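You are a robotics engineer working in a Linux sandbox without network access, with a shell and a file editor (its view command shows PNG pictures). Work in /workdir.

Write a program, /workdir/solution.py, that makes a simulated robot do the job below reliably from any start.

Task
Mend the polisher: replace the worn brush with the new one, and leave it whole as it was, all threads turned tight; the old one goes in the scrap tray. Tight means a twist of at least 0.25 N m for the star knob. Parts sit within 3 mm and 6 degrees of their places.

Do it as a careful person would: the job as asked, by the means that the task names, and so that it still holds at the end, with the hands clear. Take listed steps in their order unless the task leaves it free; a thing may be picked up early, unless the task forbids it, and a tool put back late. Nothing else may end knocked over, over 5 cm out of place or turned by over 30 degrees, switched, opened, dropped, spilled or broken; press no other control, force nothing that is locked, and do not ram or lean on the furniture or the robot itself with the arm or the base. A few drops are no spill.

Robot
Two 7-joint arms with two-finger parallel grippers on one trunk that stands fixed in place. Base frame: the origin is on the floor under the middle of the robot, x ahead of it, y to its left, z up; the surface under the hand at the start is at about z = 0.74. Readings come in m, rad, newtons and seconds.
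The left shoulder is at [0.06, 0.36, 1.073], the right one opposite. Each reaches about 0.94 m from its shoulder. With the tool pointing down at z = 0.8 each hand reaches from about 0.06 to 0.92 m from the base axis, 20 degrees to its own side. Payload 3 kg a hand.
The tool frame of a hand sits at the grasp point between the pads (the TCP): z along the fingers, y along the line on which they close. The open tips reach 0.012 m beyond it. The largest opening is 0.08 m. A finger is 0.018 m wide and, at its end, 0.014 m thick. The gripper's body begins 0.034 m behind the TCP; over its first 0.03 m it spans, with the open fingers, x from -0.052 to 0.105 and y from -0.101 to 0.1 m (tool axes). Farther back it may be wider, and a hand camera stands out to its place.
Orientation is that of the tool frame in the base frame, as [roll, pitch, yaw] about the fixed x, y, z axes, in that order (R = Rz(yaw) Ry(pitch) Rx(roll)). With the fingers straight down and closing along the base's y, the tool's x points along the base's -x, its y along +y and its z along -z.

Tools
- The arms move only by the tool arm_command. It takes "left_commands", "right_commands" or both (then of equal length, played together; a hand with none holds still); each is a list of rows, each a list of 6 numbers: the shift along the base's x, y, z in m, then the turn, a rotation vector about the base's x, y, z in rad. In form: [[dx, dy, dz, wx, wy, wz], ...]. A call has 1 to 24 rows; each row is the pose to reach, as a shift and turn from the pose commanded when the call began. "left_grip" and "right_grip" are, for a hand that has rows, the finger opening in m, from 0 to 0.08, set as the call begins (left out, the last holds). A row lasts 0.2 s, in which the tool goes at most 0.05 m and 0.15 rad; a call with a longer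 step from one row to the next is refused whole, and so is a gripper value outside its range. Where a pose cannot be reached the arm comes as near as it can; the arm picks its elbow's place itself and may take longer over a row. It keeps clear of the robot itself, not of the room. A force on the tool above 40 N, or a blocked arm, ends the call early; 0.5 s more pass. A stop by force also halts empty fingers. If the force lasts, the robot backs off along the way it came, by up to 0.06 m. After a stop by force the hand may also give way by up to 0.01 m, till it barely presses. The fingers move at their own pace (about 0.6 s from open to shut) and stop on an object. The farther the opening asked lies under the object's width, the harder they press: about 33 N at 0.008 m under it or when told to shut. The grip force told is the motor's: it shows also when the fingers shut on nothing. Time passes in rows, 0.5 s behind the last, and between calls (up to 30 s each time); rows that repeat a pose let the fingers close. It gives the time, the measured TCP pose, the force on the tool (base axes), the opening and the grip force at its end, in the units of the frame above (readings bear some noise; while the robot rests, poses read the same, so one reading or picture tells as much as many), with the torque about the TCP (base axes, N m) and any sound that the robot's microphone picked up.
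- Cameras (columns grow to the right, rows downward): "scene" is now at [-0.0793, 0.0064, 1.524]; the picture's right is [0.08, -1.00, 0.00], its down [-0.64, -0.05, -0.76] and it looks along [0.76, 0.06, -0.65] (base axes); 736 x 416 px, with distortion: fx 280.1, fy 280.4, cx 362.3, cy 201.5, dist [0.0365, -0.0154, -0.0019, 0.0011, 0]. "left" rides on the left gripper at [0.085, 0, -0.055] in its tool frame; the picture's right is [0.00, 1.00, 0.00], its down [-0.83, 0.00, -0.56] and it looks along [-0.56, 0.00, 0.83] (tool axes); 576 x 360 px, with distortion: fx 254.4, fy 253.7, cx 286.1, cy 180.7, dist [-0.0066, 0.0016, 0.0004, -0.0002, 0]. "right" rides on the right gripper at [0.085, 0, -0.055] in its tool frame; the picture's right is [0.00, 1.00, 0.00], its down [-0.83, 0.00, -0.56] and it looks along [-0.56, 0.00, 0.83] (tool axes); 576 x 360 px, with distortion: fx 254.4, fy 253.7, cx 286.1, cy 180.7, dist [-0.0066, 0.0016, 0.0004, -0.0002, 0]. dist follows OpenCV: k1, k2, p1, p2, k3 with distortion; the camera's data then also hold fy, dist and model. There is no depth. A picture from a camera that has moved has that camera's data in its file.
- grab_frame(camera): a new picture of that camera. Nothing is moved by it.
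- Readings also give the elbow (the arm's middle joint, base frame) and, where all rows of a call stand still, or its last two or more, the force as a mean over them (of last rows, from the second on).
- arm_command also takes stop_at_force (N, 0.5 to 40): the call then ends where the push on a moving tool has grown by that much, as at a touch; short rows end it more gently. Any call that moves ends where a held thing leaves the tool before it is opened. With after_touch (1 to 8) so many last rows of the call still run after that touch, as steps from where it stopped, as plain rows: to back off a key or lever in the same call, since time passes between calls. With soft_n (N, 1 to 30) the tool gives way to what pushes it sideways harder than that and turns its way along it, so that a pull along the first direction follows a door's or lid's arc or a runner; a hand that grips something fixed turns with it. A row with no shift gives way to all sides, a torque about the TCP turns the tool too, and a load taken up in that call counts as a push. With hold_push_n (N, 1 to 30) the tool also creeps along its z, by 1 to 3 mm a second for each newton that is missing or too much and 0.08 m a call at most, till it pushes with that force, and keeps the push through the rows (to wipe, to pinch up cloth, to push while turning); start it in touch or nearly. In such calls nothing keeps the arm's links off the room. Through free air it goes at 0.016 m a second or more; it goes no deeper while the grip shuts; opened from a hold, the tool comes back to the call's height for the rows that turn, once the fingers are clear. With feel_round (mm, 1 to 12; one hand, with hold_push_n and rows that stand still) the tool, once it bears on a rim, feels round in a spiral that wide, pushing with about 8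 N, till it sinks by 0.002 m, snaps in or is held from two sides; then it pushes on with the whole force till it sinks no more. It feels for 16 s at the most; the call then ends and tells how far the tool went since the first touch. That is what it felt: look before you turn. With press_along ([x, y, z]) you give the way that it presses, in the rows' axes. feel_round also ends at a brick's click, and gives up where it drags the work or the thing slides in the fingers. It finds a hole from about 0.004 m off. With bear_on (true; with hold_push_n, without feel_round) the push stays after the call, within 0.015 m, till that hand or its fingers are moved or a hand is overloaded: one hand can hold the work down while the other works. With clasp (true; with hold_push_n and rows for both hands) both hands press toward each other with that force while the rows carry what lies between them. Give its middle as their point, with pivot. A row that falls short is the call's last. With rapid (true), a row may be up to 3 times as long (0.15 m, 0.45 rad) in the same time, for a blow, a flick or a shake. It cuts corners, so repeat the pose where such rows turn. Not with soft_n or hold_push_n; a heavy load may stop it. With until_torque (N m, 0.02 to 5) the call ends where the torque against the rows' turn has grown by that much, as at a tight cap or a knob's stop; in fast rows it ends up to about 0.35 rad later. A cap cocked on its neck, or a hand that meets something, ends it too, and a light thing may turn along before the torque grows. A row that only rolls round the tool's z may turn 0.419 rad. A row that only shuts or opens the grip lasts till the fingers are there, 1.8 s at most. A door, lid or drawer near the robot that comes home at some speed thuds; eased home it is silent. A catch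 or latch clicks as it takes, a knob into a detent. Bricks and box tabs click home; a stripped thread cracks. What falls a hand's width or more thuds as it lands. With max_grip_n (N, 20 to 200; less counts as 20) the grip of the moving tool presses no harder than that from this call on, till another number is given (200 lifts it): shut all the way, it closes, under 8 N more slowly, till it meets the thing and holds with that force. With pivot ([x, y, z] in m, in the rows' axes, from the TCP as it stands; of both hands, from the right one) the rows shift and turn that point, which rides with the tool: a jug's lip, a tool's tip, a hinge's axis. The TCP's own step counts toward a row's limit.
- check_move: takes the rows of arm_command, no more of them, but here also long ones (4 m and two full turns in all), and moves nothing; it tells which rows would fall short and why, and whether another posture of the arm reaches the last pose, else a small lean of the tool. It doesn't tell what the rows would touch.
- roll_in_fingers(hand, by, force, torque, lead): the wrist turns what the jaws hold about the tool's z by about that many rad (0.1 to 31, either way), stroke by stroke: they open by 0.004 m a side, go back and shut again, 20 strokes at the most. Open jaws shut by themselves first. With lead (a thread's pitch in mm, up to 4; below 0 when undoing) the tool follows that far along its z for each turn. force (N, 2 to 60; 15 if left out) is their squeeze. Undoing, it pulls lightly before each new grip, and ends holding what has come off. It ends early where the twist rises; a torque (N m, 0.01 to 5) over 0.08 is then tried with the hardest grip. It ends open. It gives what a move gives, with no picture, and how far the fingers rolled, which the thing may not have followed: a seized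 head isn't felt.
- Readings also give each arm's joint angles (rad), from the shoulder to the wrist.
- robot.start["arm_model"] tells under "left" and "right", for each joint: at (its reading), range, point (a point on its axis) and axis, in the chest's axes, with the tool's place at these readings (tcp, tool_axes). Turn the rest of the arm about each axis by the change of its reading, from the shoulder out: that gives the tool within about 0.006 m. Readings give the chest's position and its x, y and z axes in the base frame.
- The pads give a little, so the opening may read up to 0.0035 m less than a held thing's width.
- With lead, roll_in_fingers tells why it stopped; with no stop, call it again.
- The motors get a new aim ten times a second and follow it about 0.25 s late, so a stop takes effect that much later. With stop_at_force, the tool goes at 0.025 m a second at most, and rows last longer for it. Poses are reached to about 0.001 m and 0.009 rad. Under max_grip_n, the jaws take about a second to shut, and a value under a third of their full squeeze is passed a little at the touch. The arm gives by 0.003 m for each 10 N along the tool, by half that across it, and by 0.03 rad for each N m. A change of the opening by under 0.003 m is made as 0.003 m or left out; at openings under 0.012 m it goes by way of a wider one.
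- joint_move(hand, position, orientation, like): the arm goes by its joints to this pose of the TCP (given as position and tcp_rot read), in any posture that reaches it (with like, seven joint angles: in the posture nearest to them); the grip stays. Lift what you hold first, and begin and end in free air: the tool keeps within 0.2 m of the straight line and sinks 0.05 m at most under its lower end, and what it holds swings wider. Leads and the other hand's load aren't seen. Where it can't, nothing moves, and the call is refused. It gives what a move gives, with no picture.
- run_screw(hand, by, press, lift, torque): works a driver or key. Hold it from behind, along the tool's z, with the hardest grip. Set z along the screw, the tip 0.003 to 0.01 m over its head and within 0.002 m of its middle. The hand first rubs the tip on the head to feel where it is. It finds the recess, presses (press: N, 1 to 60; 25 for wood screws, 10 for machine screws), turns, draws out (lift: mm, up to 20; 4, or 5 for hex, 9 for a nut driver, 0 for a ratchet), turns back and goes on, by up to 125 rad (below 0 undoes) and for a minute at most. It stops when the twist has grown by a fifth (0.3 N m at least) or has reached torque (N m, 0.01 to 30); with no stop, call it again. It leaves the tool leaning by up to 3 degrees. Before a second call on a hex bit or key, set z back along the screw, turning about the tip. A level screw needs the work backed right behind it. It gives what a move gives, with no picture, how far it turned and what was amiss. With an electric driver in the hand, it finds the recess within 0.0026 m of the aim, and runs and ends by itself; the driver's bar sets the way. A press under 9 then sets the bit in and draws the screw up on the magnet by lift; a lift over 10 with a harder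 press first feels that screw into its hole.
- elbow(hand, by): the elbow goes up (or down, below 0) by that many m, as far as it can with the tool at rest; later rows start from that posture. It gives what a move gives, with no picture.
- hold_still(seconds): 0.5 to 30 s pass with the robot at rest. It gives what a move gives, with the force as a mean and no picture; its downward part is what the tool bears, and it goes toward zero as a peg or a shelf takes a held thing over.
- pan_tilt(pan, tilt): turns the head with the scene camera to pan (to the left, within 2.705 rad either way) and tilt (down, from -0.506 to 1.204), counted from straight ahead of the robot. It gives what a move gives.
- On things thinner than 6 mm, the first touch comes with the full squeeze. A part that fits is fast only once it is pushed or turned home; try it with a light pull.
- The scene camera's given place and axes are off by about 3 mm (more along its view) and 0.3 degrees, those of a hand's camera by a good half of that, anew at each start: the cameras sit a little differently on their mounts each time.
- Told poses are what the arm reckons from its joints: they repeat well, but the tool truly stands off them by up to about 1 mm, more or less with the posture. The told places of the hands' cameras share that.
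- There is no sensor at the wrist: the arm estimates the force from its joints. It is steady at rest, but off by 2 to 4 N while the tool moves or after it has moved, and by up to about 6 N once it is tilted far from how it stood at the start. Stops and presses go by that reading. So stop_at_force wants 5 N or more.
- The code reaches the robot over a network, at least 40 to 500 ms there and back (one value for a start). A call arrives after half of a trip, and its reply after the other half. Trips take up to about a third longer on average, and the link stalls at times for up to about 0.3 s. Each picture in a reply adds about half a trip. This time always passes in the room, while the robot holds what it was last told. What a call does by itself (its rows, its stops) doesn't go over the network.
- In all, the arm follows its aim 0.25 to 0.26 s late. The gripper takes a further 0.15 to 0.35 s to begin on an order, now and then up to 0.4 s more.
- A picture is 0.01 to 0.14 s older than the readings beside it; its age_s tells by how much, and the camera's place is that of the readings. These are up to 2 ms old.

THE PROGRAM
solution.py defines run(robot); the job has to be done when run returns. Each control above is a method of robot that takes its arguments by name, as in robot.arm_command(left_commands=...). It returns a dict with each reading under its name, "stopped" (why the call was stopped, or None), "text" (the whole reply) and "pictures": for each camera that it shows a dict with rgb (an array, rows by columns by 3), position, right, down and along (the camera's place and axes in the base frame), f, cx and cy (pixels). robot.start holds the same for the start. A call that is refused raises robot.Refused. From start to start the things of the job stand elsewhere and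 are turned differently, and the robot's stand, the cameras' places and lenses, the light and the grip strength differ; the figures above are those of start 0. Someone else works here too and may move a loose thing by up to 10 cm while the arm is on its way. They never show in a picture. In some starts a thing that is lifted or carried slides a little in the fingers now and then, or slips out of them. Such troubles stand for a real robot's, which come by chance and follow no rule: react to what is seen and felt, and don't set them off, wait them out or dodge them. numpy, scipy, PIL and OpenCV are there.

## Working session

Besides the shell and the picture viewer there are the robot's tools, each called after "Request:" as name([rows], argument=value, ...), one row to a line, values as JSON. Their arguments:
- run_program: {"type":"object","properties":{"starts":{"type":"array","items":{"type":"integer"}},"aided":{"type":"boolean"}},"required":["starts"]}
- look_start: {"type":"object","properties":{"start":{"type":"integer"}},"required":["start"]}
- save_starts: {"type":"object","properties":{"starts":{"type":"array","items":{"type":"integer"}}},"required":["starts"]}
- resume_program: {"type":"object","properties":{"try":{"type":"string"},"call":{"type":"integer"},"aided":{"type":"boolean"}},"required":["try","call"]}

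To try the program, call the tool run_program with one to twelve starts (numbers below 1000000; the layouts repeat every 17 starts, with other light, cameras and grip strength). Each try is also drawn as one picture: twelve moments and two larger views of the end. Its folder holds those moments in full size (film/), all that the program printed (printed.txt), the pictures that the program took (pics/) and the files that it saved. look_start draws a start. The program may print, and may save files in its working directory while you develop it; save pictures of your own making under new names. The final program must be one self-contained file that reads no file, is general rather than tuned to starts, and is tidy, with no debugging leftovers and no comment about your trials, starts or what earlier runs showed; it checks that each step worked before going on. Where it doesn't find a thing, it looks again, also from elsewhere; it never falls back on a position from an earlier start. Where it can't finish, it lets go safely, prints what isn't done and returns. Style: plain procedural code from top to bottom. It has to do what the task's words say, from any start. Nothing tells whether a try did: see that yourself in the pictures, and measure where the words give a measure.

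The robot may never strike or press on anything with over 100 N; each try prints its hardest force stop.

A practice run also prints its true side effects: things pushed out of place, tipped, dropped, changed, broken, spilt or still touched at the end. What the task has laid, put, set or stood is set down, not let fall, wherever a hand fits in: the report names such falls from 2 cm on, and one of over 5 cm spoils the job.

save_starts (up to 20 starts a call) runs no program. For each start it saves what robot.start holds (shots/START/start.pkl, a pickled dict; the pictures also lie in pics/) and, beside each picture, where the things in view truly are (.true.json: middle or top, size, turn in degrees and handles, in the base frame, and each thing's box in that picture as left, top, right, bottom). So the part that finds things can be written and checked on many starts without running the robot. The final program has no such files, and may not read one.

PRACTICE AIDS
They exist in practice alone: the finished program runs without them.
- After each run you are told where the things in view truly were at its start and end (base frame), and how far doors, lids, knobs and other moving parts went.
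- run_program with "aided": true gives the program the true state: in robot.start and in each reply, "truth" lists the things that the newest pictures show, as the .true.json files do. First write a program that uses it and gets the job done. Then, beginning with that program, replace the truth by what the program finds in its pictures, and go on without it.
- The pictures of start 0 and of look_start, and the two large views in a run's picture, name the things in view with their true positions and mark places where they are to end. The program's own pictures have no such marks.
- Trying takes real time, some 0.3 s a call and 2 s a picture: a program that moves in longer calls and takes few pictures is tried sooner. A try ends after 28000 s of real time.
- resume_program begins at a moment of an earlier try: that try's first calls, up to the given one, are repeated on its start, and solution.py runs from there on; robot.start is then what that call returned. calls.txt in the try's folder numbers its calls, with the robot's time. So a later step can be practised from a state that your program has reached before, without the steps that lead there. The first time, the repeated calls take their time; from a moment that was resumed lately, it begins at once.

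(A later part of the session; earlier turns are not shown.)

```bash
cd /workdir && cat mk.sh && cat fin/a_const.py fin/c_arm.py
```

```text
#!/bin/sh
cd /workdir; cat fin/a_const.py fin/b_vis.py fin/c_arm.py fin/d_job.py > fin/all.txt
if [ "$1" = final ]; then cp fin/all.txt solution.py; else cat fin/all.txt dev/dbg2.py $1 > solution.py; fi
python3 -c "import ast;ast.parse(open('/workdir/solution.py').read())" && wc -l solution.py && awk 'length>120{print FILENAME": "FNR": too long"}' fin/*.py
"""Mends the shoe polisher: takes the stack off its spindle, scraps the worn brush, rebuilds it with the new one."""
import itertools

import cv2
import numpy as np
from scipy.spatial.transform import Rotation

TABLE = 0.74
TIP = TABLE + 0.223          # the top of the spindle
HOME = TABLE + 0.21          # the foot of the tight knob
HIGH = TABLE + 0.24          # the height at which the hands travel
LEAD = 0.0015 / (2 * np.pi)  # the thread's travel for each rad
TWIST = 0.5                  # N m, to tighten the knob
GIVE = 0.03                  # rad by which the wrist yields to each N m
WRIST = (-3.1, 1.6)          # the span of the last joint that strokes use
OPEN = 0.06
UP = np.array([0.0, 0.0, 1.0])
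SIDE = {"left": 1.0, "right": -1.0}
GRID = np.moveaxis(np.mgrid[0.15:1.249:0.004, -0.95:0.949:0.004], 0, -1)

KNOB, COLLAR, BUFF, WORN, NEW = "star knob", "brass collar", "wool buff", "worn brush", "new brush"
MOTOR, TRAY, ASIDE = "polisher", "scrap tray", "table"
STEPS = [(KNOB, ASIDE), (COLLAR, ASIDE), (BUFF, ASIDE), (WORN, TRAY),
         (NEW, MOTOR), (BUFF, MOTOR), (COLLAR, MOTOR), (KNOB, MOTOR)]

# A shape is a list of cylinders: radius, bottom and top, counted from the thing's foot.
HUB = [(0.0217, 0.026, 0.0262), (0.016, 0.026, 0.046)]
SHAPE = {
    KNOB: [(0.0105, 0.0, 0.008), (0.0188, 0.008, 0.023)],
    COLLAR: [(0.0138, 0.0, 0.018)],
    BUFF: [(0.0438, 0.004, 0.022), (0.04, 0.0, 0.026)] + HUB,
    WORN: [(0.044, 0.0, 0.026)] + HUB,
    NEW: [(0.0437, 0.0, 0.0255)] + HUB,
    MOTOR: [(0.0193, 0.098, 0.1), (0.0048, 0.1, 0.223)],
}
DOME = [(0.054, 0.015, 0.072), (0.044, 0.072, 0.09)]
BORE = 0.0052

# The least share of a thing's outline that shows its colour.
SHARE = {KNOB: 0.55, COLLAR: 0.1, BUFF: 0.4, WORN: 0.35, NEW: 0.5, TRAY: 0.35, MOTOR: 0.0}

# For each tilt in which a fallen part can lie, the grips that turn it toward upright:
# the hand's spin, its slant to take and to lay, and the grip's shift toward the part's top and its height.
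SMALL_FLIP = [(0, -30, 48, 0.0, 0.018), (180, -48, 30, 0.0, 0.018)]
SMALL_RAISE = [(0, -30, 48, 0.004, 0.018), (180, -48, 30, 0.004, 0.018), (0, 0, 0, 0.0, 0.018), (0, 48, 48, 0.0, 0.018)]
WHEEL_TURNS = {90: [(spin, 0, 40, -0.01, 0.078) for spin in (90, -90)],
               146: [(spin, -40, 40, 0.022, 0.056) for spin in (90, -90)],
               180: [(spin, -40, 40, 0.022, 0.05) for spin in (90, -90)]}

# For each part: its size, its width at the grip, the grip's height and slant, and where it rests on the spindle.
WHEEL = dict(radius=0.044, height=0.046, width=0.03, hold=0.043, slant=48, turns=WHEEL_TURNS)
PARTS = {
    KNOB: dict(radius=0.02, height=0.023, width=0.039, hold=0.0185, slant=0, seat=TIP - 0.0042,
               turns={90: SMALL_RAISE, 180: SMALL_FLIP + SMALL_RAISE[2:]}),
    COLLAR: dict(radius=0.014, height=0.018, width=0.027, hold=0.0155, slant=0, seat=TABLE + 0.192,
                 turns={90: SMALL_RAISE}),
    BUFF: dict(WHEEL, seat=TABLE + 0.146),
    WORN: dict(WHEEL, seat=TABLE + 0.1),
    NEW: dict(WHEEL, seat=TABLE + 0.1),
}

# The hand as balls in the tool frame: x, y, z, radius.
HAND_BALLS = np.array(
    [[0, y, -0.054, 0.021] for y in (-0.085, -0.055, -0.028, 0, 0.028, 0.055, 0.085)]
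    + [[0, y, -0.085, 0.028] for y in (-0.08, -0.04, 0, 0.04, 0.08)]
    + [[-0.038, 0, -0.062, 0.025], [0.09, 0, -0.065, 0.022], [0, 0, -0.14, 0.06], [0, 0, -0.2, 0.06],
       [0, 0, -0.26, 0.055]])
FINGER_BALLS = np.array([[0, y, z, 0.013] for y in (-0.047, -0.023, 0.023, 0.047) for z in (0, -0.022)])

# The left arm at rest: its TCP, its posture, and the arm as balls in the base frame. The right arm mirrors it.
REST = np.array([0.42, 0.42, 1.17])
REST_POSTURE = np.array([0, -0.4, 0, 2.3, 0, 1.2, 0])
RESTING_BALLS = np.array([[0.06, 0.36, z, 0.15] for z in (0.8, 0.93, 1.07, 1.25)]
                         + [[0.42, 0.42, 1.27, 0.13], [0.38, 0.41, 1.43, 0.11], [0.2, 0.38, 1.43, 0.11]])

now = {}      # the latest readings, and the latest way taken
lying = {}    # what is on the table: name -> (x, y)
turned = {}   # how it lies there: name -> (heading, tilt) in degrees
stack = {}    # what sits on the spindle: name -> the height of its foot
held = {}     # hand -> the part's name, and its foot as seen from the TCP in tool axes
lost = set()  # what has to be looked for
mounts = {}   # hand -> how far its camera is off the told place, in tool axes
room = {}     # the table's extent, its free places, and whatever else stands about
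shunned = []  # the hands and postures with which the step under way has failed


class Failed(Exception):
    """A step that did not work."""


def lose(name, why):
    lost.add(name)
    raise Failed(f"the {name} {why}")


def note(reply):
    now.update({key: value for key, value in reply.items() if key != "pictures"})
    return reply


def tool_pose(hand):
    return np.array(now[hand + "_position"]), Rotation.from_euler("xyz", now[hand + "_tcp_rot"]).as_matrix()


def joints(hand):
    return np.array(now[hand + "_joint angles"])


def at(xy, z):
    return np.concatenate([xy[..., :2], np.full(xy.shape[:-1] + (1,), z)], -1)


def ahead(heading):
    return np.stack([np.cos(np.radians(heading)), np.sin(np.radians(heading))], -1)


def tilted(heading, tilt):
    """The axes of a thing whose top leans by tilt toward heading (degrees)."""
    return Rotation.from_euler("yz", np.stack(np.broadcast_arrays(tilt, heading), -1), degrees=True).as_matrix()


def attitude(heading, slant=0.0, spin=0.0):
    """Fingers leaning by slant toward heading (degrees); without spin the camera is on the heading's side."""
    return tilted(heading, 180 - slant) @ tilted(180 + spin, 0)


# ---------------------------------------------------------------- planning

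def arm_frames(hand, q):
    """For each posture: the TCP, the tool's axes, and a point on each joint's axis with that axis."""
    model = now["arm_model"][hand]
    turn = np.tile(np.array(now["chest axes"]).T, (len(q), 1, 1))
    shift = np.tile(now["chest position"], (len(q), 1))
    points, axes = [], []
    for i, (point, axis) in enumerate(zip(np.array(model["point"]), np.array(model["axis"]))):
        points.append(turn @ point + shift)
        axes.append(turn @ axis)
        step = Rotation.from_rotvec(np.outer(q[:, i] - model["at"][i], axis / np.linalg.norm(axis))).as_matrix()
        turn = turn @ step
        shift = points[-1] - turn @ point
    return (turn @ np.array(model["tcp"]) + shift, turn @ np.array(model["tool_axes"]).T,
            np.stack(points, 1), np.stack(axes, 1))


def shoulder(hand):
    return arm_frames(hand, joints(hand)[None])[2][0, 0, :2]


def nearest_hand(xy):
    return min(SIDE, key=lambda hand: np.linalg.norm(xy - shoulder(hand)))


def solve_joints(hand, position, turn, q, rounds=40):
    """Postures near those in q that reach the pose, and by how much each misses it."""
    low, high = np.array(now["arm_model"][hand]["range"]).T
    low[3] = 0.48
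    for _ in range(rounds):
        tcp, tool, points, axes = arm_frames(hand, q)
        miss = np.hstack([position - tcp, 0.3 * Rotation.from_matrix(turn @ tool.transpose(0, 2, 1)).as_rotvec()])
        jac = np.concatenate([np.cross(axes, tcp[:, None] - points), 0.3 * axes], 2)
        step = (jac @ np.linalg.solve(jac.transpose(0, 2, 1) @ jac + 2e-4 * np.eye(6), miss[..., None]))[..., 0]
        step /= np.maximum(1, np.abs(step).max(1, keepdims=True) / 0.3)
        q = np.clip(q + step, low + 0.02, high - 0.02)
    return q, np.linalg.norm(miss, axis=1)


def posts(clouds):
    """Upright posts round the clouds: x, y, radius, top."""
    middles = [cloud[:, :2].mean(0) for cloud in clouds]
    return np.reshape([[*middle, np.linalg.norm(cloud[:, :2] - middle, axis=1).max(), cloud[:, 2].max()]
                       for middle, cloud in zip(middles, clouds)], (-1, 4))


def clearance(hand, q, but=None, reach=None):
    """For each posture, the least gap from the arm to the other one at rest and to all things but one.

    With reach, the fingers count too, and a ball of that radius between them."""
    things = np.vstack([posts(bodies(but)), *room.get("posts", ())])
    tcp, turn, points, _ = arm_frames(hand, q)
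    shape = HAND_BALLS if reach is None else np.vstack([HAND_BALLS, FINGER_BALLS, [0, 0, 0, reach]])
    forearm = [points[:, 4] + share * (points[:, 3] - points[:, 4]) for share in (0, 0.25, 0.5, 0.75, 1)]
    balls = np.concatenate([tcp[:, None] + shape[:, :3] @ turn.transpose(0, 2, 1), np.stack(forearm, 1)], 1)
    radii = np.r_[shape[:, 3], 0.1, 0.1, 0.08, 0.07, 0.08]
    aside = np.linalg.norm(balls[:, :, None, :2] - things[:, :2], axis=3) - things[:, 2]
    above = balls[:, :, None, 2] - things[:, 3]
    other = np.linalg.norm(balls[:, :, None] - RESTING_BALLS[:, :3] * [1, -SIDE[hand], 1], axis=3)
    gaps = np.dstack([np.hypot(np.maximum(aside, 0), np.maximum(above, 0)), other - RESTING_BALLS[:, 3]])
    return (gaps - radii[:, None]).min((1, 2))


def strain(hand, q):
    """How awkward each posture is: near a joint's end, stretched, with a straight wrist or a swung elbow."""
    low, high = np.array(now["arm_model"][hand]["range"]).T
    margin = np.minimum(q - low, high - q)
    inward = 0.24 - SIDE[hand] * arm_frames(hand, q)[2][:, 3, 1]
    return (30 * (np.maximum(0.4 - margin, 0) ** 2).sum(1) + 8 * np.maximum(0.95 - q[:, 3], 0) ** 2
            + 2.5 * np.maximum(0.5 - q[:, 5], 0) + 0.5 * q[:, 2] ** 2 + 6 * np.maximum(inward, 0))


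def ways(hand, xy, stops, but, spin=0, headings=range(0, 360, 15)):
    """The ways in which a hand can pass the stops at a site: their costs, headings and first postures.

    A stop is: how far back from xy, the height, the slant. The hand keeps clear of all things but one."""
    outward = xy - shoulder(hand)
    bearing = -SIDE[hand] * np.arctan2(outward[1], outward[0])
    seeds = [[bearing - q3, 0.7, q3, 1.7, q5, 0.7, q7]
             for q3, q5, q7 in itertools.product((-0.4, 0, 0.4), (-1.5, 0, 1.5), (-2.9, -1.0, 1.0))]
    heading, q = np.repeat(headings, len(seeds)), np.tile(seeds, (len(headings), 1))
    cost, first = np.zeros(len(q)), None
    for back, z, slant in stops:
        q, miss = solve_joints(hand, at(xy - back * ahead(heading), z), attitude(heading, slant, spin), q,
                               40 if first is None else 15)
        first = q if first is None else first
        gap = clearance(hand, q, but)
        cost = np.maximum(cost, strain(hand, q) + 100 * np.maximum(0.03 - gap, 0))
        cost, heading, first, q = (values[(miss < 0.002) & (gap > 0.002)] for values in (cost, heading, first, q))
        if not len(q):
            break
    return cost, heading, first


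def plan(hands, site, then=None):
    """The best hand, heading, tool pose and posture to begin with at a site, with the next site in mind."""
    least, best = np.inf, None
    for hand in hands:
        cost, heading, q = ways(hand, **site)
        cost = cost + (0.8 if hand in held else 0.15) * np.linalg.norm(q - joints(hand), axis=1)
        cost += sum(3 * np.exp(-((q - posture) ** 2).sum(1)) for side, posture in shunned if side == hand)
        if then:
            later, _, q_later = ways(hand, **then)
            cost += (later + 0.8 * np.linalg.norm(q[:, None] - q_later, axis=2)).min(1, initial=np.inf)
        if cost.min(initial=np.inf) < least:
            least, i = cost.min(), cost.argmin()
            back, z, slant = site["stops"][0]
            best = dict(hand=hand, heading=heading[i], q=q[i], position=at(site["xy"] - back * ahead(heading[i]), z),
                        turn=attitude(heading[i], slant, site.get("spin", 0)))
    return best


def over_spindle(name):
    """The TCP's height at which this part is well clear of the spindle."""
    return TIP + PARTS[name]["hold"] + 0.025


def over_table(name):
    """The TCP's height at which this part, however it is turned, is clear of the table."""
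    return TABLE + 2 * PARTS[name]["radius"] + 0.012


def spindle_site(name):
    part, top = PARTS[name], over_spindle(name)
    stops = [(0.14 if part["slant"] else 0.0, top), (0.0, top), (0.0, part["seat"] + part["hold"])]
    return dict(xy=lying[MOTOR], stops=[(back, z, part["slant"]) for back, z in stops], but=MOTOR)


def table_site(name, xy, slant, picking=False):
    back = 0.14 if slant else 0.06
    stops = [(back, HIGH), (back, over_table(name) + 0.025) if picking else (0.0, HIGH),
             (0.0, TABLE + PARTS[name]["hold"]), (0.0, HIGH)]
    return dict(xy=xy, stops=[(back, z, slant) for back, z in stops], but=name)


def free_spots(hand):
    """Bare places near the polisher, well inside the table's edges and handy for this hand; the best first."""
    free, things = room["free"], posts(bodies())
    gap = (np.linalg.norm(free[:, None] - things[:, :2], axis=2) - things[:, 2]).min(1)
    reach = np.linalg.norm(free - shoulder(hand), axis=1)
    cost = (np.linalg.norm(free - lying[MOTOR], axis=1) + 3 * np.maximum(abs(reach - 0.575) - 0.075, 0)
            + 10 * np.maximum(0.11 - gap, 0) + 3 * np.maximum(free[:, 0] - lying[MOTOR][0] + 0.05, 0)
            + 2 * np.maximum(0.3 - room["margin"], 0))
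    return free[cost.argsort()[:100:10]]


def tray_spot():
    """The tray's middle, or a little nearer where it is at the end of the arm's reach."""
    outward = lying[TRAY] - shoulder(nearest_hand(lying[TRAY]))
    reach = np.linalg.norm(outward)
    return lying[TRAY] - np.clip(reach - 0.86, 0, 0.014) * outward / reach


# ---------------------------------------------------------------- moves

def checked(hand, reply):
    """Tells whether a move ended at the touch that was asked for; any other stop is a failure."""
    note(reply)
    if hand in held and (now[hand + "_opening"] < 0.01 or "left the tool" in (reply["stopped"] or "")):
        lose(held.pop(hand)[0], "slipped from the fingers")
    if reply["stopped"] and "as was asked" not in reply["stopped"]:
        raise Failed(reply["stopped"])
    return bool(reply["stopped"])


def glide(robot, hand, position, turn=None, step=0.04, **options):
    """A straight move. Tells whether it ended at a touch."""
    start, was = tool_pose(hand)
    twist = np.zeros(3) if turn is None else Rotation.from_matrix(turn @ was.T).as_rotvec()
    count = int(np.clip(np.ceil(max(np.linalg.norm(position - start) / step, np.linalg.norm(twist) / 0.13)), 1, 23))
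    rows = [(np.r_[position - start, twist] * (i + 1) / count).tolist() for i in range(count)]
    touched = checked(hand, robot.arm_command(**{hand + "_commands": rows + rows[-1:]}, **options))
    short = np.linalg.norm(tool_pose(hand)[0] - position)
    if short > 0.01 and "stop_at_force" not in options:
        raise Failed(f"the {hand} hand fell short")
    return touched or short > 0.006


def to_height(robot, hand, z, **options):
    return glide(robot, hand, at(tool_pose(hand)[0], z), **options)


def set_grip(robot, hand, opening):
    checked(hand, robot.arm_command(**{hand + "_commands": [[0.0] * 6], hand + "_grip": opening}))


def roll(robot, hand, angle, advance=0.0, axis=-UP, **options):
    """Turns the tool about the axis along which it points, and moves it along that."""
    count = int(abs(angle) / 0.41) + 1
    rows = [(np.r_[advance * axis, angle * axis] * (i + 1) / count).tolist() for i in range(count)]
    checked(hand, robot.arm_command(**{hand + "_commands": rows}, **options))


def room_to_roll(hand, way):
    """How far the wrist can still turn about the tool's z, forward (1) or back (-1)."""
    return max(WRIST[1] - joints(hand)[6] if way * SIDE[hand] < 0 else joints(hand)[6] - WRIST[0], 0.0)


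def swing(robot, hand, position, turn, q):
    """A move by the joints into the posture q, arching over whatever stands in the way."""
    part = PARTS[held[hand][0]] if hand in held else dict(hold=0.01, radius=0.0)
    start = joints(hand)
    middles = [(start + q) / 2 - arch * np.eye(7)[1] for arch in (0.0, 0.15, 0.3, 0.45, 0.6)] + [REST_POSTURE]
    for detour, middle in enumerate(middles):
        path = np.vstack([np.linspace(start, middle, 25), np.linspace(middle, q, 25)])
        gaps = clearance(hand, path, reach=np.hypot(part["hold"], part["radius"]))
        if (gaps > np.minimum(np.linspace(gaps[0], gaps[-1], 50), 0.035) - 0.006).all():
            break
    else:
        raise Failed(f"there is no clear way for the {hand} hand")
    tcp, axes, _, _ = arm_frames(hand, middle[None])
    for point, tool, posture in [(tcp[0], axes[0], middle)] * (detour > 0) + [(position, turn, q)]:
        checked(hand, robot.joint_move(hand=hand, position=point.tolist(), like=posture.tolist(),
                                       orientation=Rotation.from_matrix(tool).as_euler("xyz").tolist()))


def rest(robot, hand):
    """Takes a hand back, clear of the work and out of the scene camera's view."""
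    position, turn = REST * [1, SIDE[hand], 1], attitude(180)
    if np.linalg.norm(tool_pose(hand)[0] - position) > 0.02:
        q, _ = solve_joints(hand, position, turn, REST_POSTURE[None])
        swing(robot, hand, position, turn, q[0])


def go(robot, way):
    """Brings a hand to the beginning of a planned way, with the other one at rest. Gives the hand."""
    if way is None:
        raise Failed("no hand can reach the place")
    hand = way["hand"]
    now["way"] = hand, way["q"]
    rest(robot, "left" if hand == "right" else "right")
    swing(robot, hand, way["position"], way["turn"], way["q"])
    return hand
```

```bash
cd /workdir && cat fin/d_job.py
```

```text
# ---------------------------------------------------------------- finding

def search(robot, name):
    """Looks for a thing all over the table: with the scene camera, then with each hand's from two places."""
    for camera, inward in (("scene", False), ("left", False), ("right", False), ("left", True), ("right", True)):
        for hand in SIDE:
            rest(robot, hand)
        if inward:
            glide(robot, camera, np.array([0.55, 0.15 * SIDE[camera], 1.17]))
        if find(look(robot, camera), name):
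            return
    raise Failed(f"the {name} is nowhere to be seen")


def see(robot, hand, name):
    """Measures a thing with a hand's camera; where it is far from its known place, the way there is void."""
    was, pic = lying[name], look(robot, hand)
    if not find(pic, name):
        lose(name, "is not where it was")
    if name == MOTOR:
        measure_spindle(pic)
    if np.linalg.norm(lying[name] - was) > 0.03:
        raise Failed(f"the {name} lies elsewhere than expected")
    return pic


def see_on_spindle(robot, hand, name):
    if not on_spindle(see(robot, hand, MOTOR), name):
        lose(name, "is not on the spindle")


def locate(robot, name):
    """Finds a lost thing again; a part that got away may have come to rest on the spindle."""
    if name in PARTS and name not in lying:
        stack.setdefault(name, PARTS[name]["seat"])
        hand = go(robot, plan(SIDE, spindle_site(name)))
        if on_spindle(see(robot, hand, MOTOR), name):
            return
        del stack[name]
    search(robot, name)


def survey(robot):
    """Finds the things of the job and maps the table."""
    stack.update({name: PARTS[name]["seat"] for name in (WORN, BUFF, COLLAR)}, **{KNOB: HOME})
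    for name in (MOTOR, TRAY, NEW):
        search(robot, name)
    for hand in SIDE:
        rest(robot, hand)
    map_room(look(robot, "scene"))


def calibrate(robot, hand):
    """Finds how far a hand's camera is off its told place, from views of the stack at several rolls."""
    way = plan([hand], spindle_site(KNOB)) or plan([hand], spindle_site(BUFF))
    if way is None:
        return
    go(robot, way)
    known = lying[MOTOR]
    see(robot, hand, MOTOR)
    trust = 1.0 if mounts and np.linalg.norm(lying[MOTOR] - known) < 0.006 else 0.0
    glide(robot, hand, at(lying[MOTOR], way["position"][2] + 0.025), way["turn"])
    rolls = np.linspace(-min(room_to_roll(hand, -1), 1.3), min(room_to_roll(hand, 1), 1.3), 4)
    rows, feet = [np.diag([trust, trust, 0.25, 0.25, 0.25])], [np.r_[trust * known, 0, 0, 0]]
    for angle in np.diff(rolls, prepend=0):
        roll(robot, hand, angle, axis=way["turn"][:, 2])
        pic = look(robot, hand)
        feet.append(fit_rims(pic, stacked(), at(lying[MOTOR], TABLE), 0.007 * np.eye(3), pic["blind"]) - TABLE * UP)
        rows.append(np.c_[np.eye(3)[:, :2], -tool_pose(hand)[1]])
    solution = np.linalg.lstsq(np.vstack(rows), np.concatenate(feet), rcond=None)[0]
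    lying[MOTOR], mounts[hand] = solution[:2], solution[2:]
    roll(robot, hand, -rolls[-1], axis=way["turn"][:, 2])


# ---------------------------------------------------------------- taking and laying

def reach_down(robot, hand, position, turn):
    """Lowers the open fingers round a part."""
    glide(robot, hand, at(position, tool_pose(hand)[0][2]), turn, **{hand + "_grip": OPEN})
    if glide(robot, hand, position, turn, step=0.01, stop_at_force=12):
        raise Failed(f"the {hand} hand met something on its way down")


def grasp(robot, hand, name, leeway=0.005):
    set_grip(robot, hand, 0.0)
    if now[hand + "_opening"] < 0.012 or abs(now[hand + "_opening"] - PARTS[name]["width"]) > leeway:
        lose(name, "is not between the fingers")


def take(hand, name):
    """Notes that a part now rides in a hand."""
    lying.pop(name, None)
    stack.pop(name, None)
    held[hand] = name, tool_pose(hand)[1].T @ (-PARTS[name]["hold"] * UP)


def lay(robot, hand):
    """Lowers the held part till the ground bears it, lets go and draws back."""
    name = held[hand][0]
    for _ in range(8):
        height = tool_pose(hand)[0][2]
        to_height(robot, hand, max(height - 0.069, TABLE + 0.005), step=0.003, stop_at_force=6)
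        if tool_pose(hand)[0][2] > height - 0.003:
            break
    tcp, axes = tool_pose(hand)
    del held[hand]
    lying[name], turned[name] = tcp[:2], (0, 0)
    set_grip(robot, hand, OPEN)
    glide(robot, hand, tcp - 0.05 * axes[:, 2], step=0.012)
    to_height(robot, hand, HIGH)


def set_down(robot, hand, goal, slant):
    """Carries the held part to a free place or to the tray, sets it down and looks at it."""
    name = held[hand][0]
    for xy in [tray_spot()] if goal == TRAY else free_spots(hand):
        way = plan([hand], table_site(name, xy, slant))
        if way:
            break
    go(robot, way)
    if goal == TRAY:
        see(robot, hand, TRAY)
        xy = tray_spot()
    glide(robot, hand, at(xy, HIGH), way["turn"])
    to_height(robot, hand, over_table(name))
    lay(robot, hand)
    see(robot, hand, name)


def inspect(robot, name, way):
    """Tells, by two close views, whether a part on the table is upright, and notes where and how it lies."""
    hand = go(robot, way)
    stand_off = way["position"][:2] - lying[name]
    see(robot, hand, name)
    pics = []
    for shift in (stand_off, 0.0):
        glide(robot, hand, at(lying[name] + shift, over_table(name) + 0.025), way["turn"], **{hand + "_grip": 0.08})
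        pics.append(see(robot, hand, name))
    lying[name], turned[name], _ = fit_outline(pics, name, lying[name])
    if name == KNOB and turned[name][1] != 90:
        tilt = 180 if bore_up(pics[0], lying[name]) else 0
        lying[name], turned[name], _ = fit_outline(pics, name, lying[name], [tilt])
    return turned[name][1] == 0


def turn_over(robot, name):
    """Turns a fallen part toward upright: where it lies if there is room, else at a free place."""
    heading, tilt = turned[name]
    spot, low = free_spots(nearest_hand(lying[name]))[0], over_table(name)
    for in_place, (spin, first, last, shift, height) in itertools.product((True, False), PARTS[name]["turns"][tilt]):
        xy = lying[name] + shift * ahead(heading)
        stops = [(0.0, HIGH, first), (0.0, TABLE + height, first)]
        laying = [(0.0, low, (first + last) / 2), (0.0, TABLE + height, last), (0.0, HIGH, last)]
        here = dict(xy=xy, stops=stops + laying * in_place, but=name, spin=spin)
        there = dict(xy=spot, stops=[(0.0, HIGH, last), laying[1]], but=name, spin=spin)
        if shift:
            here["headings"] = [heading]
        way = None if in_place and first == last else plan(SIDE, here, None if in_place else there)
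        if way:
            break
    hand = go(robot, way)
    glide(robot, hand, at(xy, low + 0.03), way["turn"], **{hand + "_grip": OPEN})
    glide(robot, hand, at(xy, TABLE + height), step=0.005, stop_at_force=8)
    grasp(robot, hand, name, leeway=0.02)
    take(hand, name)
    to_height(robot, hand, low if in_place else HIGH, step=0.02)
    if in_place:
        glide(robot, hand, at(xy, low), attitude(way["heading"], last, spin))
    else:
        go(robot, plan([hand], there))
        to_height(robot, hand, low)
    lay(robot, hand)


def pick(robot, name, then):
    """Takes a part from the table, upright and in a grip that suits the next site. Gives the hand."""
    part = PARTS[name]
    for _ in range(5):
        for slant, onward in ((part["slant"], then), (part["slant"], None), (WHEEL["slant"], None)):
            way = plan(SIDE, table_site(name, lying[name], slant, picking=True), onward)
            if way:
                break
        upright, hand = inspect(robot, name, way), way["hand"]
        if upright:
            reach_down(robot, hand, at(lying[name], TABLE + part["hold"]), way["turn"])
            grasp(robot, hand, name)
            take(hand, name)
        to_height(robot, hand, HIGH)
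        if not upright:
            turn_over(robot, name)
        elif onward:
            return hand
        else:
            set_down(robot, hand, ASIDE, slant)
    raise Failed(f"the {name} does not come to stand upright within reach")


# ---------------------------------------------------------------- the spindle

def straddle(robot, name, then=None):
    """Puts a hand's open fingers round the top part on the spindle. Gives the hand."""
    way = plan(SIDE, spindle_site(name), then) or plan(SIDE, spindle_site(name))
    hand = go(robot, way)
    see_on_spindle(robot, hand, name)
    reach_down(robot, hand, at(lying[MOTOR], stack[name] + PARTS[name]["hold"]), way["turn"])
    return hand


def stroke(robot, hand, way, most=np.inf):
    """Takes a new grip on the knob and turns it as far as the wrist goes: 1 tightens, -1 undoes."""
    set_grip(robot, hand, OPEN)
    roll(robot, hand, -way * room_to_roll(hand, -way))
    measure_spindle(look(robot, hand))
    grip = at(lying[MOTOR], stack[KNOB] + PARTS[KNOB]["hold"])
    if np.linalg.norm(grip - tool_pose(hand)[0]) > 0.0018:
        glide(robot, hand, grip)
    grasp(robot, hand, KNOB)
    angle = way * min(room_to_roll(hand, way), most)
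    advance = max(angle * LEAD, stack[KNOB] - PARTS[KNOB]["seat"])
    if way < 0 and stack[KNOB] > PARTS[KNOB]["seat"] - 0.002:
        roll(robot, hand, 0.0, -0.002)  # the knob leaves the end of its thread only under a light pull
    roll(robot, hand, angle, advance, **({"until_torque": 0.6} if way > 0 else {}))
    stack[KNOB] -= advance


def comes_off(robot, hand):
    """Tries the gripped knob with a light pull."""
    height = stack[KNOB] + PARTS[KNOB]["hold"]
    to_height(robot, hand, height + 0.01, step=0.002, stop_at_force=8)
    if tool_pose(hand)[0][2] > height + 0.006:
        return True
    to_height(robot, hand, height)
    return False


def take_off(robot, name, then):
    """Lifts the top part off the spindle; the knob is unscrewed first. Gives the hand."""
    hand = straddle(robot, name, then)
    if name == KNOB:
        for _ in range(16):
            stroke(robot, hand, -1)
            if stack[KNOB] > PARTS[KNOB]["seat"] - 0.0004 and comes_off(robot, hand):
                break
        else:
            raise Failed("the star knob does not come off its thread")
    else:
        grasp(robot, hand, name)
    take(hand, name)
    height, load = tool_pose(hand)[0][2], now[hand + "_force"][2]
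    to_height(robot, hand, height + 0.02, step=0.01)
    if now[hand + "_force"][2] < load - 16:
        to_height(robot, hand, height, step=0.005)
        lose(held.pop(hand)[0], "takes the polisher along")
    to_height(robot, hand, over_spindle(name), step=0.012)
    return hand


def hang(pic, hand):
    """Where the held part's foot is, counted from the TCP; the part may have slid down in the fingers."""
    (name, foot), (tcp, axes) = held[hand], tool_pose(hand)
    spans = [0.009 * UP, 0.0015 * axes[:, 1]] + [0.003 * np.cross(UP, axes[:, 1])] * (PARTS[name]["slant"] > 0)
    guess = tcp + axes @ foot - 0.006 * UP
    return fit_rims(pic, SHAPE[name], guess, np.array(spans), pic["fingers"], bore=name != KNOB) - tcp


def put_on(robot, hand):
    """Threads the held part on the spindle, feeling round for the tip if need be, and lowers it to its seat."""
    name = held[hand][0]
    way = plan([hand], spindle_site(name))
    go(robot, way)
    foot = hang(see(robot, hand, MOTOR), hand)
    on_tip = at(lying[MOTOR], TIP) - foot
    glide(robot, hand, at(on_tip, max(way["position"][2], on_tip[2] + 0.015)), way["turn"])
    for miss in [np.zeros(2), *0.0018 * ahead(np.arange(0, 360, 60)), *0.0032 * ahead(np.arange(30, 360, 60))]:
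        glide(robot, hand, on_tip + at(miss, 0.012), way["turn"])
        glide(robot, hand, on_tip + at(miss, -0.012), step=0.003, stop_at_force=12)
        if tool_pose(hand)[0][2] < on_tip[2] - (0.0015 if name == KNOB else 0.006):
            break
        to_height(robot, hand, on_tip[2] + 0.012)
    else:
        raise Failed(f"the {name} does not go on the spindle")
    seated = PARTS[name]["seat"] - foot[2]
    for force in () if name == KNOB else (10, 16):
        to_height(robot, hand, seated - 0.006, step=0.005, stop_at_force=force)
        if tool_pose(hand)[0][2] < seated + 0.003:
            break
    if tool_pose(hand)[0][2] > seated + 0.014:
        raise Failed(f"the {name} sticks on the spindle")
    del held[hand]
    stack[name] = PARTS[name]["seat"]
    set_grip(robot, hand, OPEN)
    to_height(robot, hand, over_spindle(name), step=0.02)
    see_on_spindle(robot, hand, name)


def pull_tight(robot, hand):
    """Turns the snug knob on in small steps, and tells whether it has taken the twist.

    The twist is read from the wrist's give and its torque; the first steps, with open fingers, give the zero.
    A polisher that begins to turn along on the table has had all the twist that it can take."""
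    set_grip(robot, hand, OPEN)
    roll(robot, hand, min(room_to_roll(hand, 1) - 1.8, 0.0))
    see(robot, hand, MOTOR)
    start, heading, felt, twist = tool_pose(hand)[1], turned[MOTOR][0], [], 0.0
    for step in range(1, 31):
        roll(robot, hand, 0.06)
        lag = 0.06 * step + Rotation.from_matrix(tool_pose(hand)[1] @ start.T).as_rotvec()[2]
        felt.append((2 * lag / GIVE + now[hand + "_moment"][2]) / 3)
        if step == 6:
            grasp(robot, hand, KNOB)
        if step > 7:
            twist = max(twist, np.mean(felt[-2:]) - np.mean(felt[1:6]))
        if step > 7 and step % 3 == 0:
            see(robot, hand, MOTOR)
        if twist > TWIST or 9 < (heading - turned[MOTOR][0]) % 90 < 45:
            return True
    return twist > 0.85 * TWIST


def tighten(robot):
    """Screws the knob down: most of the way in long strokes, then by feel till it is snug, then tight."""
    hand = straddle(robot, KNOB)
    for count in itertools.count(1):
        way_left = (stack[KNOB] - HOME) / LEAD - 7
        if way_left < 0.5:
            break
        stroke(robot, hand, 1, way_left)
        if count == 2 and comes_off(robot, hand):
            take(hand, KNOB)
            raise Failed("the star knob has not taken its thread")
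    for _ in range(3):
        reply = note(robot.roll_in_fingers(hand=hand, by=12, lead=2000 * np.pi * LEAD, torque=0.8 * TWIST))
        stack[KNOB] = max(stack[KNOB] - reply["fingers rolled"] * LEAD, HOME)
        if pull_tight(robot, hand):
            break
    else:
        raise Failed("the star knob does not pull tight")
    if stack[KNOB] > HOME + 0.0012:
        raise Failed("the star knob binds above the collar")
    stack[KNOB] = HOME
    set_grip(robot, hand, OPEN)
    to_height(robot, hand, over_spindle(KNOB), step=0.02)
    see_on_spindle(robot, hand, KNOB)


# ---------------------------------------------------------------- the job

def arrived(name, goal):
    if goal == MOTOR:
        return name in stack
    if goal == TRAY and name in lying:
        return np.abs(at(lying[name] - lying[TRAY], 0) @ tilted(*turned[TRAY])).max() < 0.032
    return name in lying


def move(robot, name, goal):
    """Brings a part from wherever it is to its goal."""
    if not arrived(name, goal):
        slant = PARTS[name]["slant"]
        spot = tray_spot() if goal == TRAY else free_spots(nearest_hand(lying[MOTOR]))[0]
        then = spindle_site(name) if goal == MOTOR else table_site(name, spot, slant)
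        hand = take_off(robot, name, then) if name in stack else pick(robot, name, then)
        if goal == MOTOR:
            put_on(robot, hand)
        else:
            set_down(robot, hand, goal, slant)
    if not arrived(name, goal):
        raise Failed(f"the {name} has missed the {goal}")
    if (name, goal) == (KNOB, MOTOR):
        tighten(robot)


def let_go(robot):
    """Leaves both hands open and raised; what one of them holds is set down on the table."""
    for hand in SIDE:
        if hand not in held and now[hand + "_opening"] < OPEN - 0.004:
            set_grip(robot, hand, OPEN)
        low = tool_pose(hand)[0][2] < over_spindle(KNOB) - 0.002
        if low and to_height(robot, hand, over_spindle(BUFF), step=0.02, stop_at_force=25) and hand in held:
            lay(robot, hand)
        if hand in held:
            set_down(robot, hand, ASIDE, PARTS[held[hand][0]]["slant"])


def insist(robot, tries, step, *details):
    """Does a step; after a failure it frees the hands, finds what was lost and begins the step anew."""
    shunned.clear()
    for attempt in range(tries):
        try:
            if attempt:
                let_go(robot)
            for name in sorted(lost):
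                locate(robot, name)
                lost.remove(name)
            return step(robot, *details)
        except (Failed, robot.Refused) as trouble:
            print(f"Trouble: {trouble}.")
            if "way" in now and not lost:
                shunned.append(now.pop("way"))
    raise Failed(f"gave up after {tries} tries")


def withdraw(robot):
    lost.clear()
    let_go(robot)
    for hand in SIDE:
        rest(robot, hand)


def run(robot):
    note(robot.start)
    undone = list(STEPS)
    try:
        insist(robot, 2, survey)
        for hand in sorted(SIDE, key=lambda side: -SIDE[side] * lying[MOTOR][1]):
            insist(robot, 4, calibrate, hand)
        while undone:
            insist(robot, 10, move, *undone[0])
            del undone[0]
        print("Done: the new brush is on, the knob is tight and the worn brush lies in the scrap tray.")
    except Failed as trouble:
        print(f"Not done ({trouble}): " + ", ".join(f"{name} to the {goal}" for name, goal in undone) + ".")
    try:
        lost.clear()
        insist(robot, 3, withdraw)
    except Failed as trouble:
        print(f"Not done ({trouble}): taking the hands clear.")
```

```bash
cd /workdir && cat fin/b_vis.py; ls runs | tail -20
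```

```text
# ---------------------------------------------------------------- shapes

def cylinders(shape, foot, axes=np.eye(3), margin=0.0):
    """A round thing as convex clouds of points."""
    ring = ahead(np.arange(0, 360, 12))
    return [foot + np.vstack([at((radius + margin) * ring, z) for z in (low - margin, high + margin)]) @ axes.T
            for radius, low, high in shape]


def size_of(name):
    return PARTS[name]["radius"] if name in PARTS else 0.07


def stacked():
    """The spindle with what sits on it, as one shape."""
    return SHAPE[MOTOR] + [(radius, foot - TABLE + low, foot - TABLE + high)
                           for name, foot in stack.items() for radius, low, high in SHAPE[name]]


def body(name, xy, heading=0.0, tilt=0.0, margin=0.0):
    """A thing on the table, with its middle over xy, as convex clouds of points."""
    if name in PARTS:
        axes = tilted(heading, tilt)
        lowest = min(z * axes[2, 2] - radius * abs(axes[2, 0]) for radius, *ends in SHAPE[name] for z in ends)
        return cylinders(SHAPE[name], at(xy - axes[:2, 2] * PARTS[name]["height"] / 2, TABLE - lowest), axes, margin)
    half, top = (0.0725, 0.016) if name == MOTOR else (0.07, 0.03)
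    corners = xy + (half + margin) * np.sqrt(2) * ahead(heading + np.arange(45, 360, 90))
    clouds = [np.vstack([at(corners, TABLE), at(corners, TABLE + top + margin)])]
    return clouds + (cylinders(DOME + stacked(), at(xy, TABLE), margin=margin) if name == MOTOR else [])


def bodies(but=None, margin=0.0):
    """All that is known to be on the table, but one thing; the worn brush and the tray may share a place."""
    return [cloud for name, xy in lying.items() if name != but and {name, but} != {WORN, TRAY}
            for cloud in body(name, xy, *turned[name], margin)]


# ---------------------------------------------------------------- pictures

def project(pic, points):
    local = (np.asarray(points) - pic["position"]) @ np.array([pic["right"], pic["down"], pic["along"]]).T
    k1, k2, p1, p2, k3 = pic.get("dist", np.zeros(5))
    x, y = np.moveaxis(np.clip(local[..., :2] / np.maximum(local[..., 2:], 1e-3), -8, 8), -1, 0)
    r2 = np.minimum(x * x + y * y, 2.5)
    gain = 1 + r2 * (k1 + r2 * (k2 + r2 * k3))
    u = x * gain + 2 * p1 * x * y + p2 * (r2 + 2 * x * x)
    v = y * gain + p1 * (r2 + 2 * y * y) + 2 * p2 * x * y
    return np.stack([pic["f"] * u + pic["cx"], pic.get("fy", pic["f"]) * v + pic["cy"]], -1)


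def sample(image, pixels, outside=0.0):
    rows = np.asarray(pixels, np.float32).reshape(-1, pixels.shape[-2], 2)
    values = cv2.remap(np.asarray(image, np.float32), rows, None, cv2.INTER_LINEAR, borderValue=(outside,) * 4)
    return values.reshape(pixels.shape[:-1] + image.shape[2:])


def silhouette(pic, clouds):
    mask = np.zeros(pic["rgb"].shape[:2], np.uint8)
    for cloud in clouds:
        if ((cloud - pic["position"]) @ pic["along"]).max() > 0.02:
            cv2.fillConvexPoly(mask, cv2.convexHull(np.int32(np.round(project(pic, cloud) * 8))), 1, shift=3)
    return mask


def tints(rgb):
    """Log redness, blueness and brightness of each pixel, counted from those of the green table."""
    logs = np.log(cv2.GaussianBlur(rgb.astype(np.float32), (0, 0), 0.7) + 6)
    red, blue, light = logs[..., 0] - logs[..., 1], logs[..., 2] - logs[..., 1], logs[..., 1]
    green = (red + blue < -0.26) & (abs(red - blue) < 0.42) & (light > 3.6)
    if green.sum() < 500:
        raise Failed("the table is not in view")
    return [values - np.median(values[green]) for values in (red, blue, light)]


def prepared(pic, camera):
    """The picture with its tints, its camera's true place, and the masks of the fingers and of what they hold."""
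    pic = dict(pic, tints=tints(pic["rgb"]))
    red, blue, _ = pic["tints"]
    pic["solid"] = np.clip(np.maximum((red - 0.11) / 0.04, (np.hypot(red, blue) - 0.18) / 0.06), -1, 1)
    fingers, load = [], []
    if camera in SIDE:
        tcp, axes = tool_pose(camera)
        pic["position"] = pic["position"] + axes @ mounts.get(camera, np.zeros(3))
        gap = now[camera + "_opening"] / 2
        section = [(-0.001, 0.012), (0.016, 0.012), (0.002, -0.03), (0.034, -0.03)]
        fingers = [tcp + np.array([[x, side * (gap + y), z] for x in (-0.011, 0.011) for y, z in section]) @ axes.T
                   for side in (-1, 1)]
        if camera in held:
            name, foot = held[camera]
            load = cylinders(SHAPE[name], tcp + axes @ foot, margin=0.005)
    pic["fingers"], pic["blind"] = silhouette(pic, fingers), silhouette(pic, fingers + load)
    return pic


def look(robot, camera):
    return prepared(note(robot.grab_frame(camera=camera))["pictures"][camera], camera)


def coloured(pic, name):
    """The pixels that have the colour of this thing."""
    red, blue, light = pic["tints"]
    if name == MOTOR:
        return (red > 0.7) & (blue > 0.0)
    if name == NEW:
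        return (red > 0.33) & (blue < 0.02) & (blue > -0.45)
    if name in (COLLAR, TRAY):
        return blue < -0.32
    return (red > 0.11) & (red < 0.45) & (blue > -0.05) & (light > -0.15 if name == BUFF else light < 0.05)


def shows(pic, name, clouds):
    """Whether the picture has this thing's colour within the outline of the clouds."""
    colour = coloured(pic, name)[cv2.erode(silhouette(pic, clouds), np.ones((3, 3))) > pic["blind"]]
    return colour.size > 8 and colour.mean() >= SHARE[name]


def on_spindle(pic, name):
    return shows(pic, name, cylinders(SHAPE[name], at(lying[MOTOR], stack[name])))


def evidence(pic, name):
    """1 where the picture shows something that may be this thing, -1 on bare ground, 0 where it cannot tell."""
    red, blue, light = pic["tints"]
    hidden = pic["blind"] | silhouette(pic, bodies(name, 0.004))
    if name not in (BUFF, COLLAR, WORN):
        hidden |= (red < 0.45) & (blue > -0.05) & (light > 0.1)
    solid = np.where(coloured(pic, TRAY), -1, pic["solid"]) if name == WORN else pic["solid"]
    return np.where((hidden > 0) & (solid > 0), 0, solid).astype(np.float32)


def spots(pic, name):
    """The likeliest places on the table for a thing of this colour and size, the best first."""
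    size = PARTS.get(name) or (dict(radius=0.05, height=0.12) if name == MOTOR else dict(radius=0.07, height=0.02))
    radius, pixels, solid = size["radius"], project(pic, at(GRID, TABLE + size["height"] / 2)), evidence(pic, name)
    away = np.hypot(*np.mgrid[-40:41, -40:41]) * 0.004
    disc, ring = away < 0.85 * radius, abs(away - 1.45 * radius - 0.008) < 0.15 * radius + 0.003
    inside = cv2.filter2D(sample(coloured(pic, name) & (solid > 0), pixels), -1, disc / disc.sum())
    around = cv2.filter2D(sample(np.where(solid == 0, 0.5, solid < 0), pixels), -1, ring / ring.sum())
    score = inside * (np.sqrt(np.abs(around)) if name == MOTOR else np.clip(2 * around - 0.6, 0, 1))
    score *= room.get("board", 1)
    found = []
    while len(found) < 3 and score.max() > 0.1:
        found.append(GRID.reshape(-1, 2)[cv2.GaussianBlur(score, (0, 0), 1.5).argmax()])
        score[np.linalg.norm(GRID - found[-1], axis=2) < 2 * radius] = 0
    return found


def fit_outline(pics, name, xy, tilts=None):
    """The place and the (heading, tilt) at which the thing's outline suits the pictures best, and how well (to 1)."""
    maps = [evidence(pic, name) for pic in pics]
    size = size_of(name)

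    def covered(pose, tilt, margin=0.0):
        clouds = body(name, pose[:2], pose[2], tilt, margin)
        return [silhouette(pic, clouds) for pic in pics]

    def score(pose, tilt):
        return sum(cv2.sumElems(cv2.copyTo(solid, mask))[0] for solid, mask in zip(maps, covered(pose, tilt)))

    def climb(pose, tilt, scales):
        best = score(pose, tilt)
        turning = name not in PARTS or 0 < tilt < 180
        for scale in scales:
            steps = scale * np.diag([size, size, 80])[:2 + turning]
            for step in itertools.chain(*[steps, -steps] * 2):
                while (trial := score(pose + step, tilt)) > best:
                    best, pose = trial, pose + step
        return best, tilt, pose

    fits = []
    for tilt in tilts or [0, *PARTS.get(name, {}).get("turns", ())]:
        headings = range(0, 360, 45) if 0 < tilt < 180 else (0,) if name in PARTS else (0, 30, 60)
        rough = max((climb(np.r_[xy, heading], tilt, (0.3, 0.12)) for heading in headings), key=lambda fit: fit[0])
        fits.append(climb(rough[2], tilt, (0.06, 0.03, 0.015)))
        xy = fits[0][2][:2]
    doubt = 0.97 if len(pics) > 1 else 0.8
    _, tilt, pose = max(fits, key=lambda fit: fit[0] * (doubt if fit[1] else 1))
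    inner = outer = area = 0
    for solid, mask, wide in zip(maps, covered(pose, tilt), covered(pose, tilt, 0.3 * size)):
        core = solid[cv2.erode(mask, np.ones((3, 3))) > 0]
        inner, area = inner + (core > 0).sum(), area + (core != 0).sum()
        outer += (solid[wide > mask] > 0).sum()
    return pose[:2], (pose[2], tilt), (inner - (name in PARTS) * outer) / max(area, 10)


def find(pic, name):
    """Looks for a thing where it last was, then all over the picture, and notes where and how it lies."""
    for start in ([lying[name]] if name in lying else []) + spots(pic, name):
        xy, pose, quality = fit_outline([pic], name, start)
        fits = quality > (0.45 if name in PARTS else 0.75) and np.linalg.norm(xy - start) < 2 * size_of(name)
        if fits and shows(pic, name, body(name, xy, *pose)):
            lying[name], turned[name] = xy, pose
            return True
    return False


def bore_up(pic, xy):
    """Whether the knob that stands at xy shows its dark bore."""
    top = cylinders([(0.008, 0, 0)], at(xy, TABLE + PARTS[KNOB]["height"]))
    darkest, middling = np.percentile(pic["tints"][2][silhouette(pic, top) > 0], [5, 50])
    return darkest < middling - 0.5


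def rims(shape, eye, bore):
    """The points on an upright shape's edges that can be seen from eye."""
    circles = [(radius, z) for radius, *ends in shape for z in ends] + [(BORE, shape[-1][2])] * bore
    points = np.vstack([at(radius * ahead(np.arange(0, 360, 5)), z) for radius, z in circles])
    for radius, low, high in shape:
        rays = eye - points
        enter, leave = np.clip((np.array([[low + 1e-4], [high - 1e-4]]) - points[:, 2]) / rays[:, 2], 0, 1)
        share = np.clip(-(points * rays)[:, :2].sum(1) / (rays[:, :2] ** 2).sum(1), enter, leave)
        nearest = np.linalg.norm((points + share[:, None] * rays)[:, :2], axis=1)
        points = points[(leave <= enter) | (nearest > radius - 1e-4)]
    return points


def fit_rims(pic, shape, foot, spans, blind, bore=False):
    """Where the foot of an upright shape is, by the picture's edges; spans are the shifts to be searched."""
    points = rims(shape, pic["position"] - foot, bore)
    points = points[sample(cv2.dilate(blind, np.ones((7, 7))), project(pic, foot + points), 1) < 0.5]
    if len(points) < 30:
        raise Failed("too little can be seen to measure by")
    tangents = project(pic, foot + points + 0.01 * np.cross(UP, points)) - project(pic, foot + points)
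    angle = 2 * np.arctan2(tangents[:, 0], -tangents[:, 1])
    weights = np.minimum(np.linalg.norm(points[:, :2], axis=1), 0.02) ** 0.5
    for scale, blur, count in ((1, 1.5, 15), (0.25, 0.9, 7), (0.08, 0.9, 7)):
        image = cv2.GaussianBlur(pic["rgb"].astype(np.float32), (0, 0), blur)
        gx, gy = np.gradient(image, axis=1), np.gradient(image, axis=0)
        field = np.dstack([(gx * gx - gy * gy).sum(2), 2 * (gx * gy).sum(2)])
        shifts = np.array(list(itertools.product(np.linspace(-scale, scale, count), repeat=len(spans)))) @ spans
        values = sample(field, project(pic, foot + shifts[:, None] + points))
        across = values[..., 0] * np.cos(angle) + values[..., 1] * np.sin(angle)
        foot = foot + shifts[(np.maximum(across, 0) ** 0.25 @ weights).argmax()]
    return foot


def measure_spindle(pic):
    lying[MOTOR] = fit_rims(pic, stacked(), at(lying[MOTOR], TABLE), 0.01 * np.eye(3)[:2], pic["blind"])[:2]


def map_room(pic):
    """Notes the table's extent and its free places, and posts for whatever else stands on it or round it."""
    bare = cv2.morphologyEx(np.uint8(pic["solid"] < 0), cv2.MORPH_OPEN, np.ones((3, 3)))
    _, labels, stats, _ = cv2.connectedComponentsWithStats(bare)
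    bare = np.uint8(labels == 1 + stats[1:, cv2.CC_STAT_AREA].argmax())
    board = cv2.fillConvexPoly(np.zeros_like(bare), cv2.convexHull(cv2.findNonZero(bare)), 1)
    bare |= silhouette(pic, bodies(margin=0.022))
    others = cv2.morphologyEx(np.uint8(board > bare), cv2.MORPH_OPEN, np.ones((5, 5)))
    for contour in cv2.findContours(others, cv2.RETR_EXTERNAL, cv2.CHAIN_APPROX_SIMPLE)[0]:
        cv2.fillConvexPoly(bare, cv2.convexHull(contour), 0)
    cells = GRID[2::5, 2::5]
    hidden = [sample(bare, project(pic, at(cells, TABLE + z))) < 0.5 for z in np.arange(0, 0.31, 0.03)]
    height = np.uint8(np.cumprod(hidden, 0).sum(0))
    edge = (height > cv2.erode(height, np.ones((3, 3)))) & (cells[..., 0] > 0.5)
    clear = np.uint8(height == 0)
    room["posts"] = np.c_[cells[edge], np.full(edge.sum(), 0.012), TABLE + 0.03 * height[edge]]
    margin = 0.02 * cv2.distanceTransform(np.pad(clear, 1), cv2.DIST_L2, 5)[1:-1, 1:-1]
    room["free"], room["margin"] = cells[margin > 0.14], margin[margin > 0.14]
    room["board"] = np.kron(cv2.dilate(clear, np.ones((3, 3))), np.ones((5, 5)))
    if not len(room["free"]):
        raise Failed("there is no free place on the table")
027_start421
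027_start422
027_start423
028_start312
029_start312
030_start420
031_start316
032_start422
033_start420
034_start316
035_start420
036_start316
037_start305
037_start307
037_start308
037_start309
037_start312
037_start313
037_start315
037_start419
```

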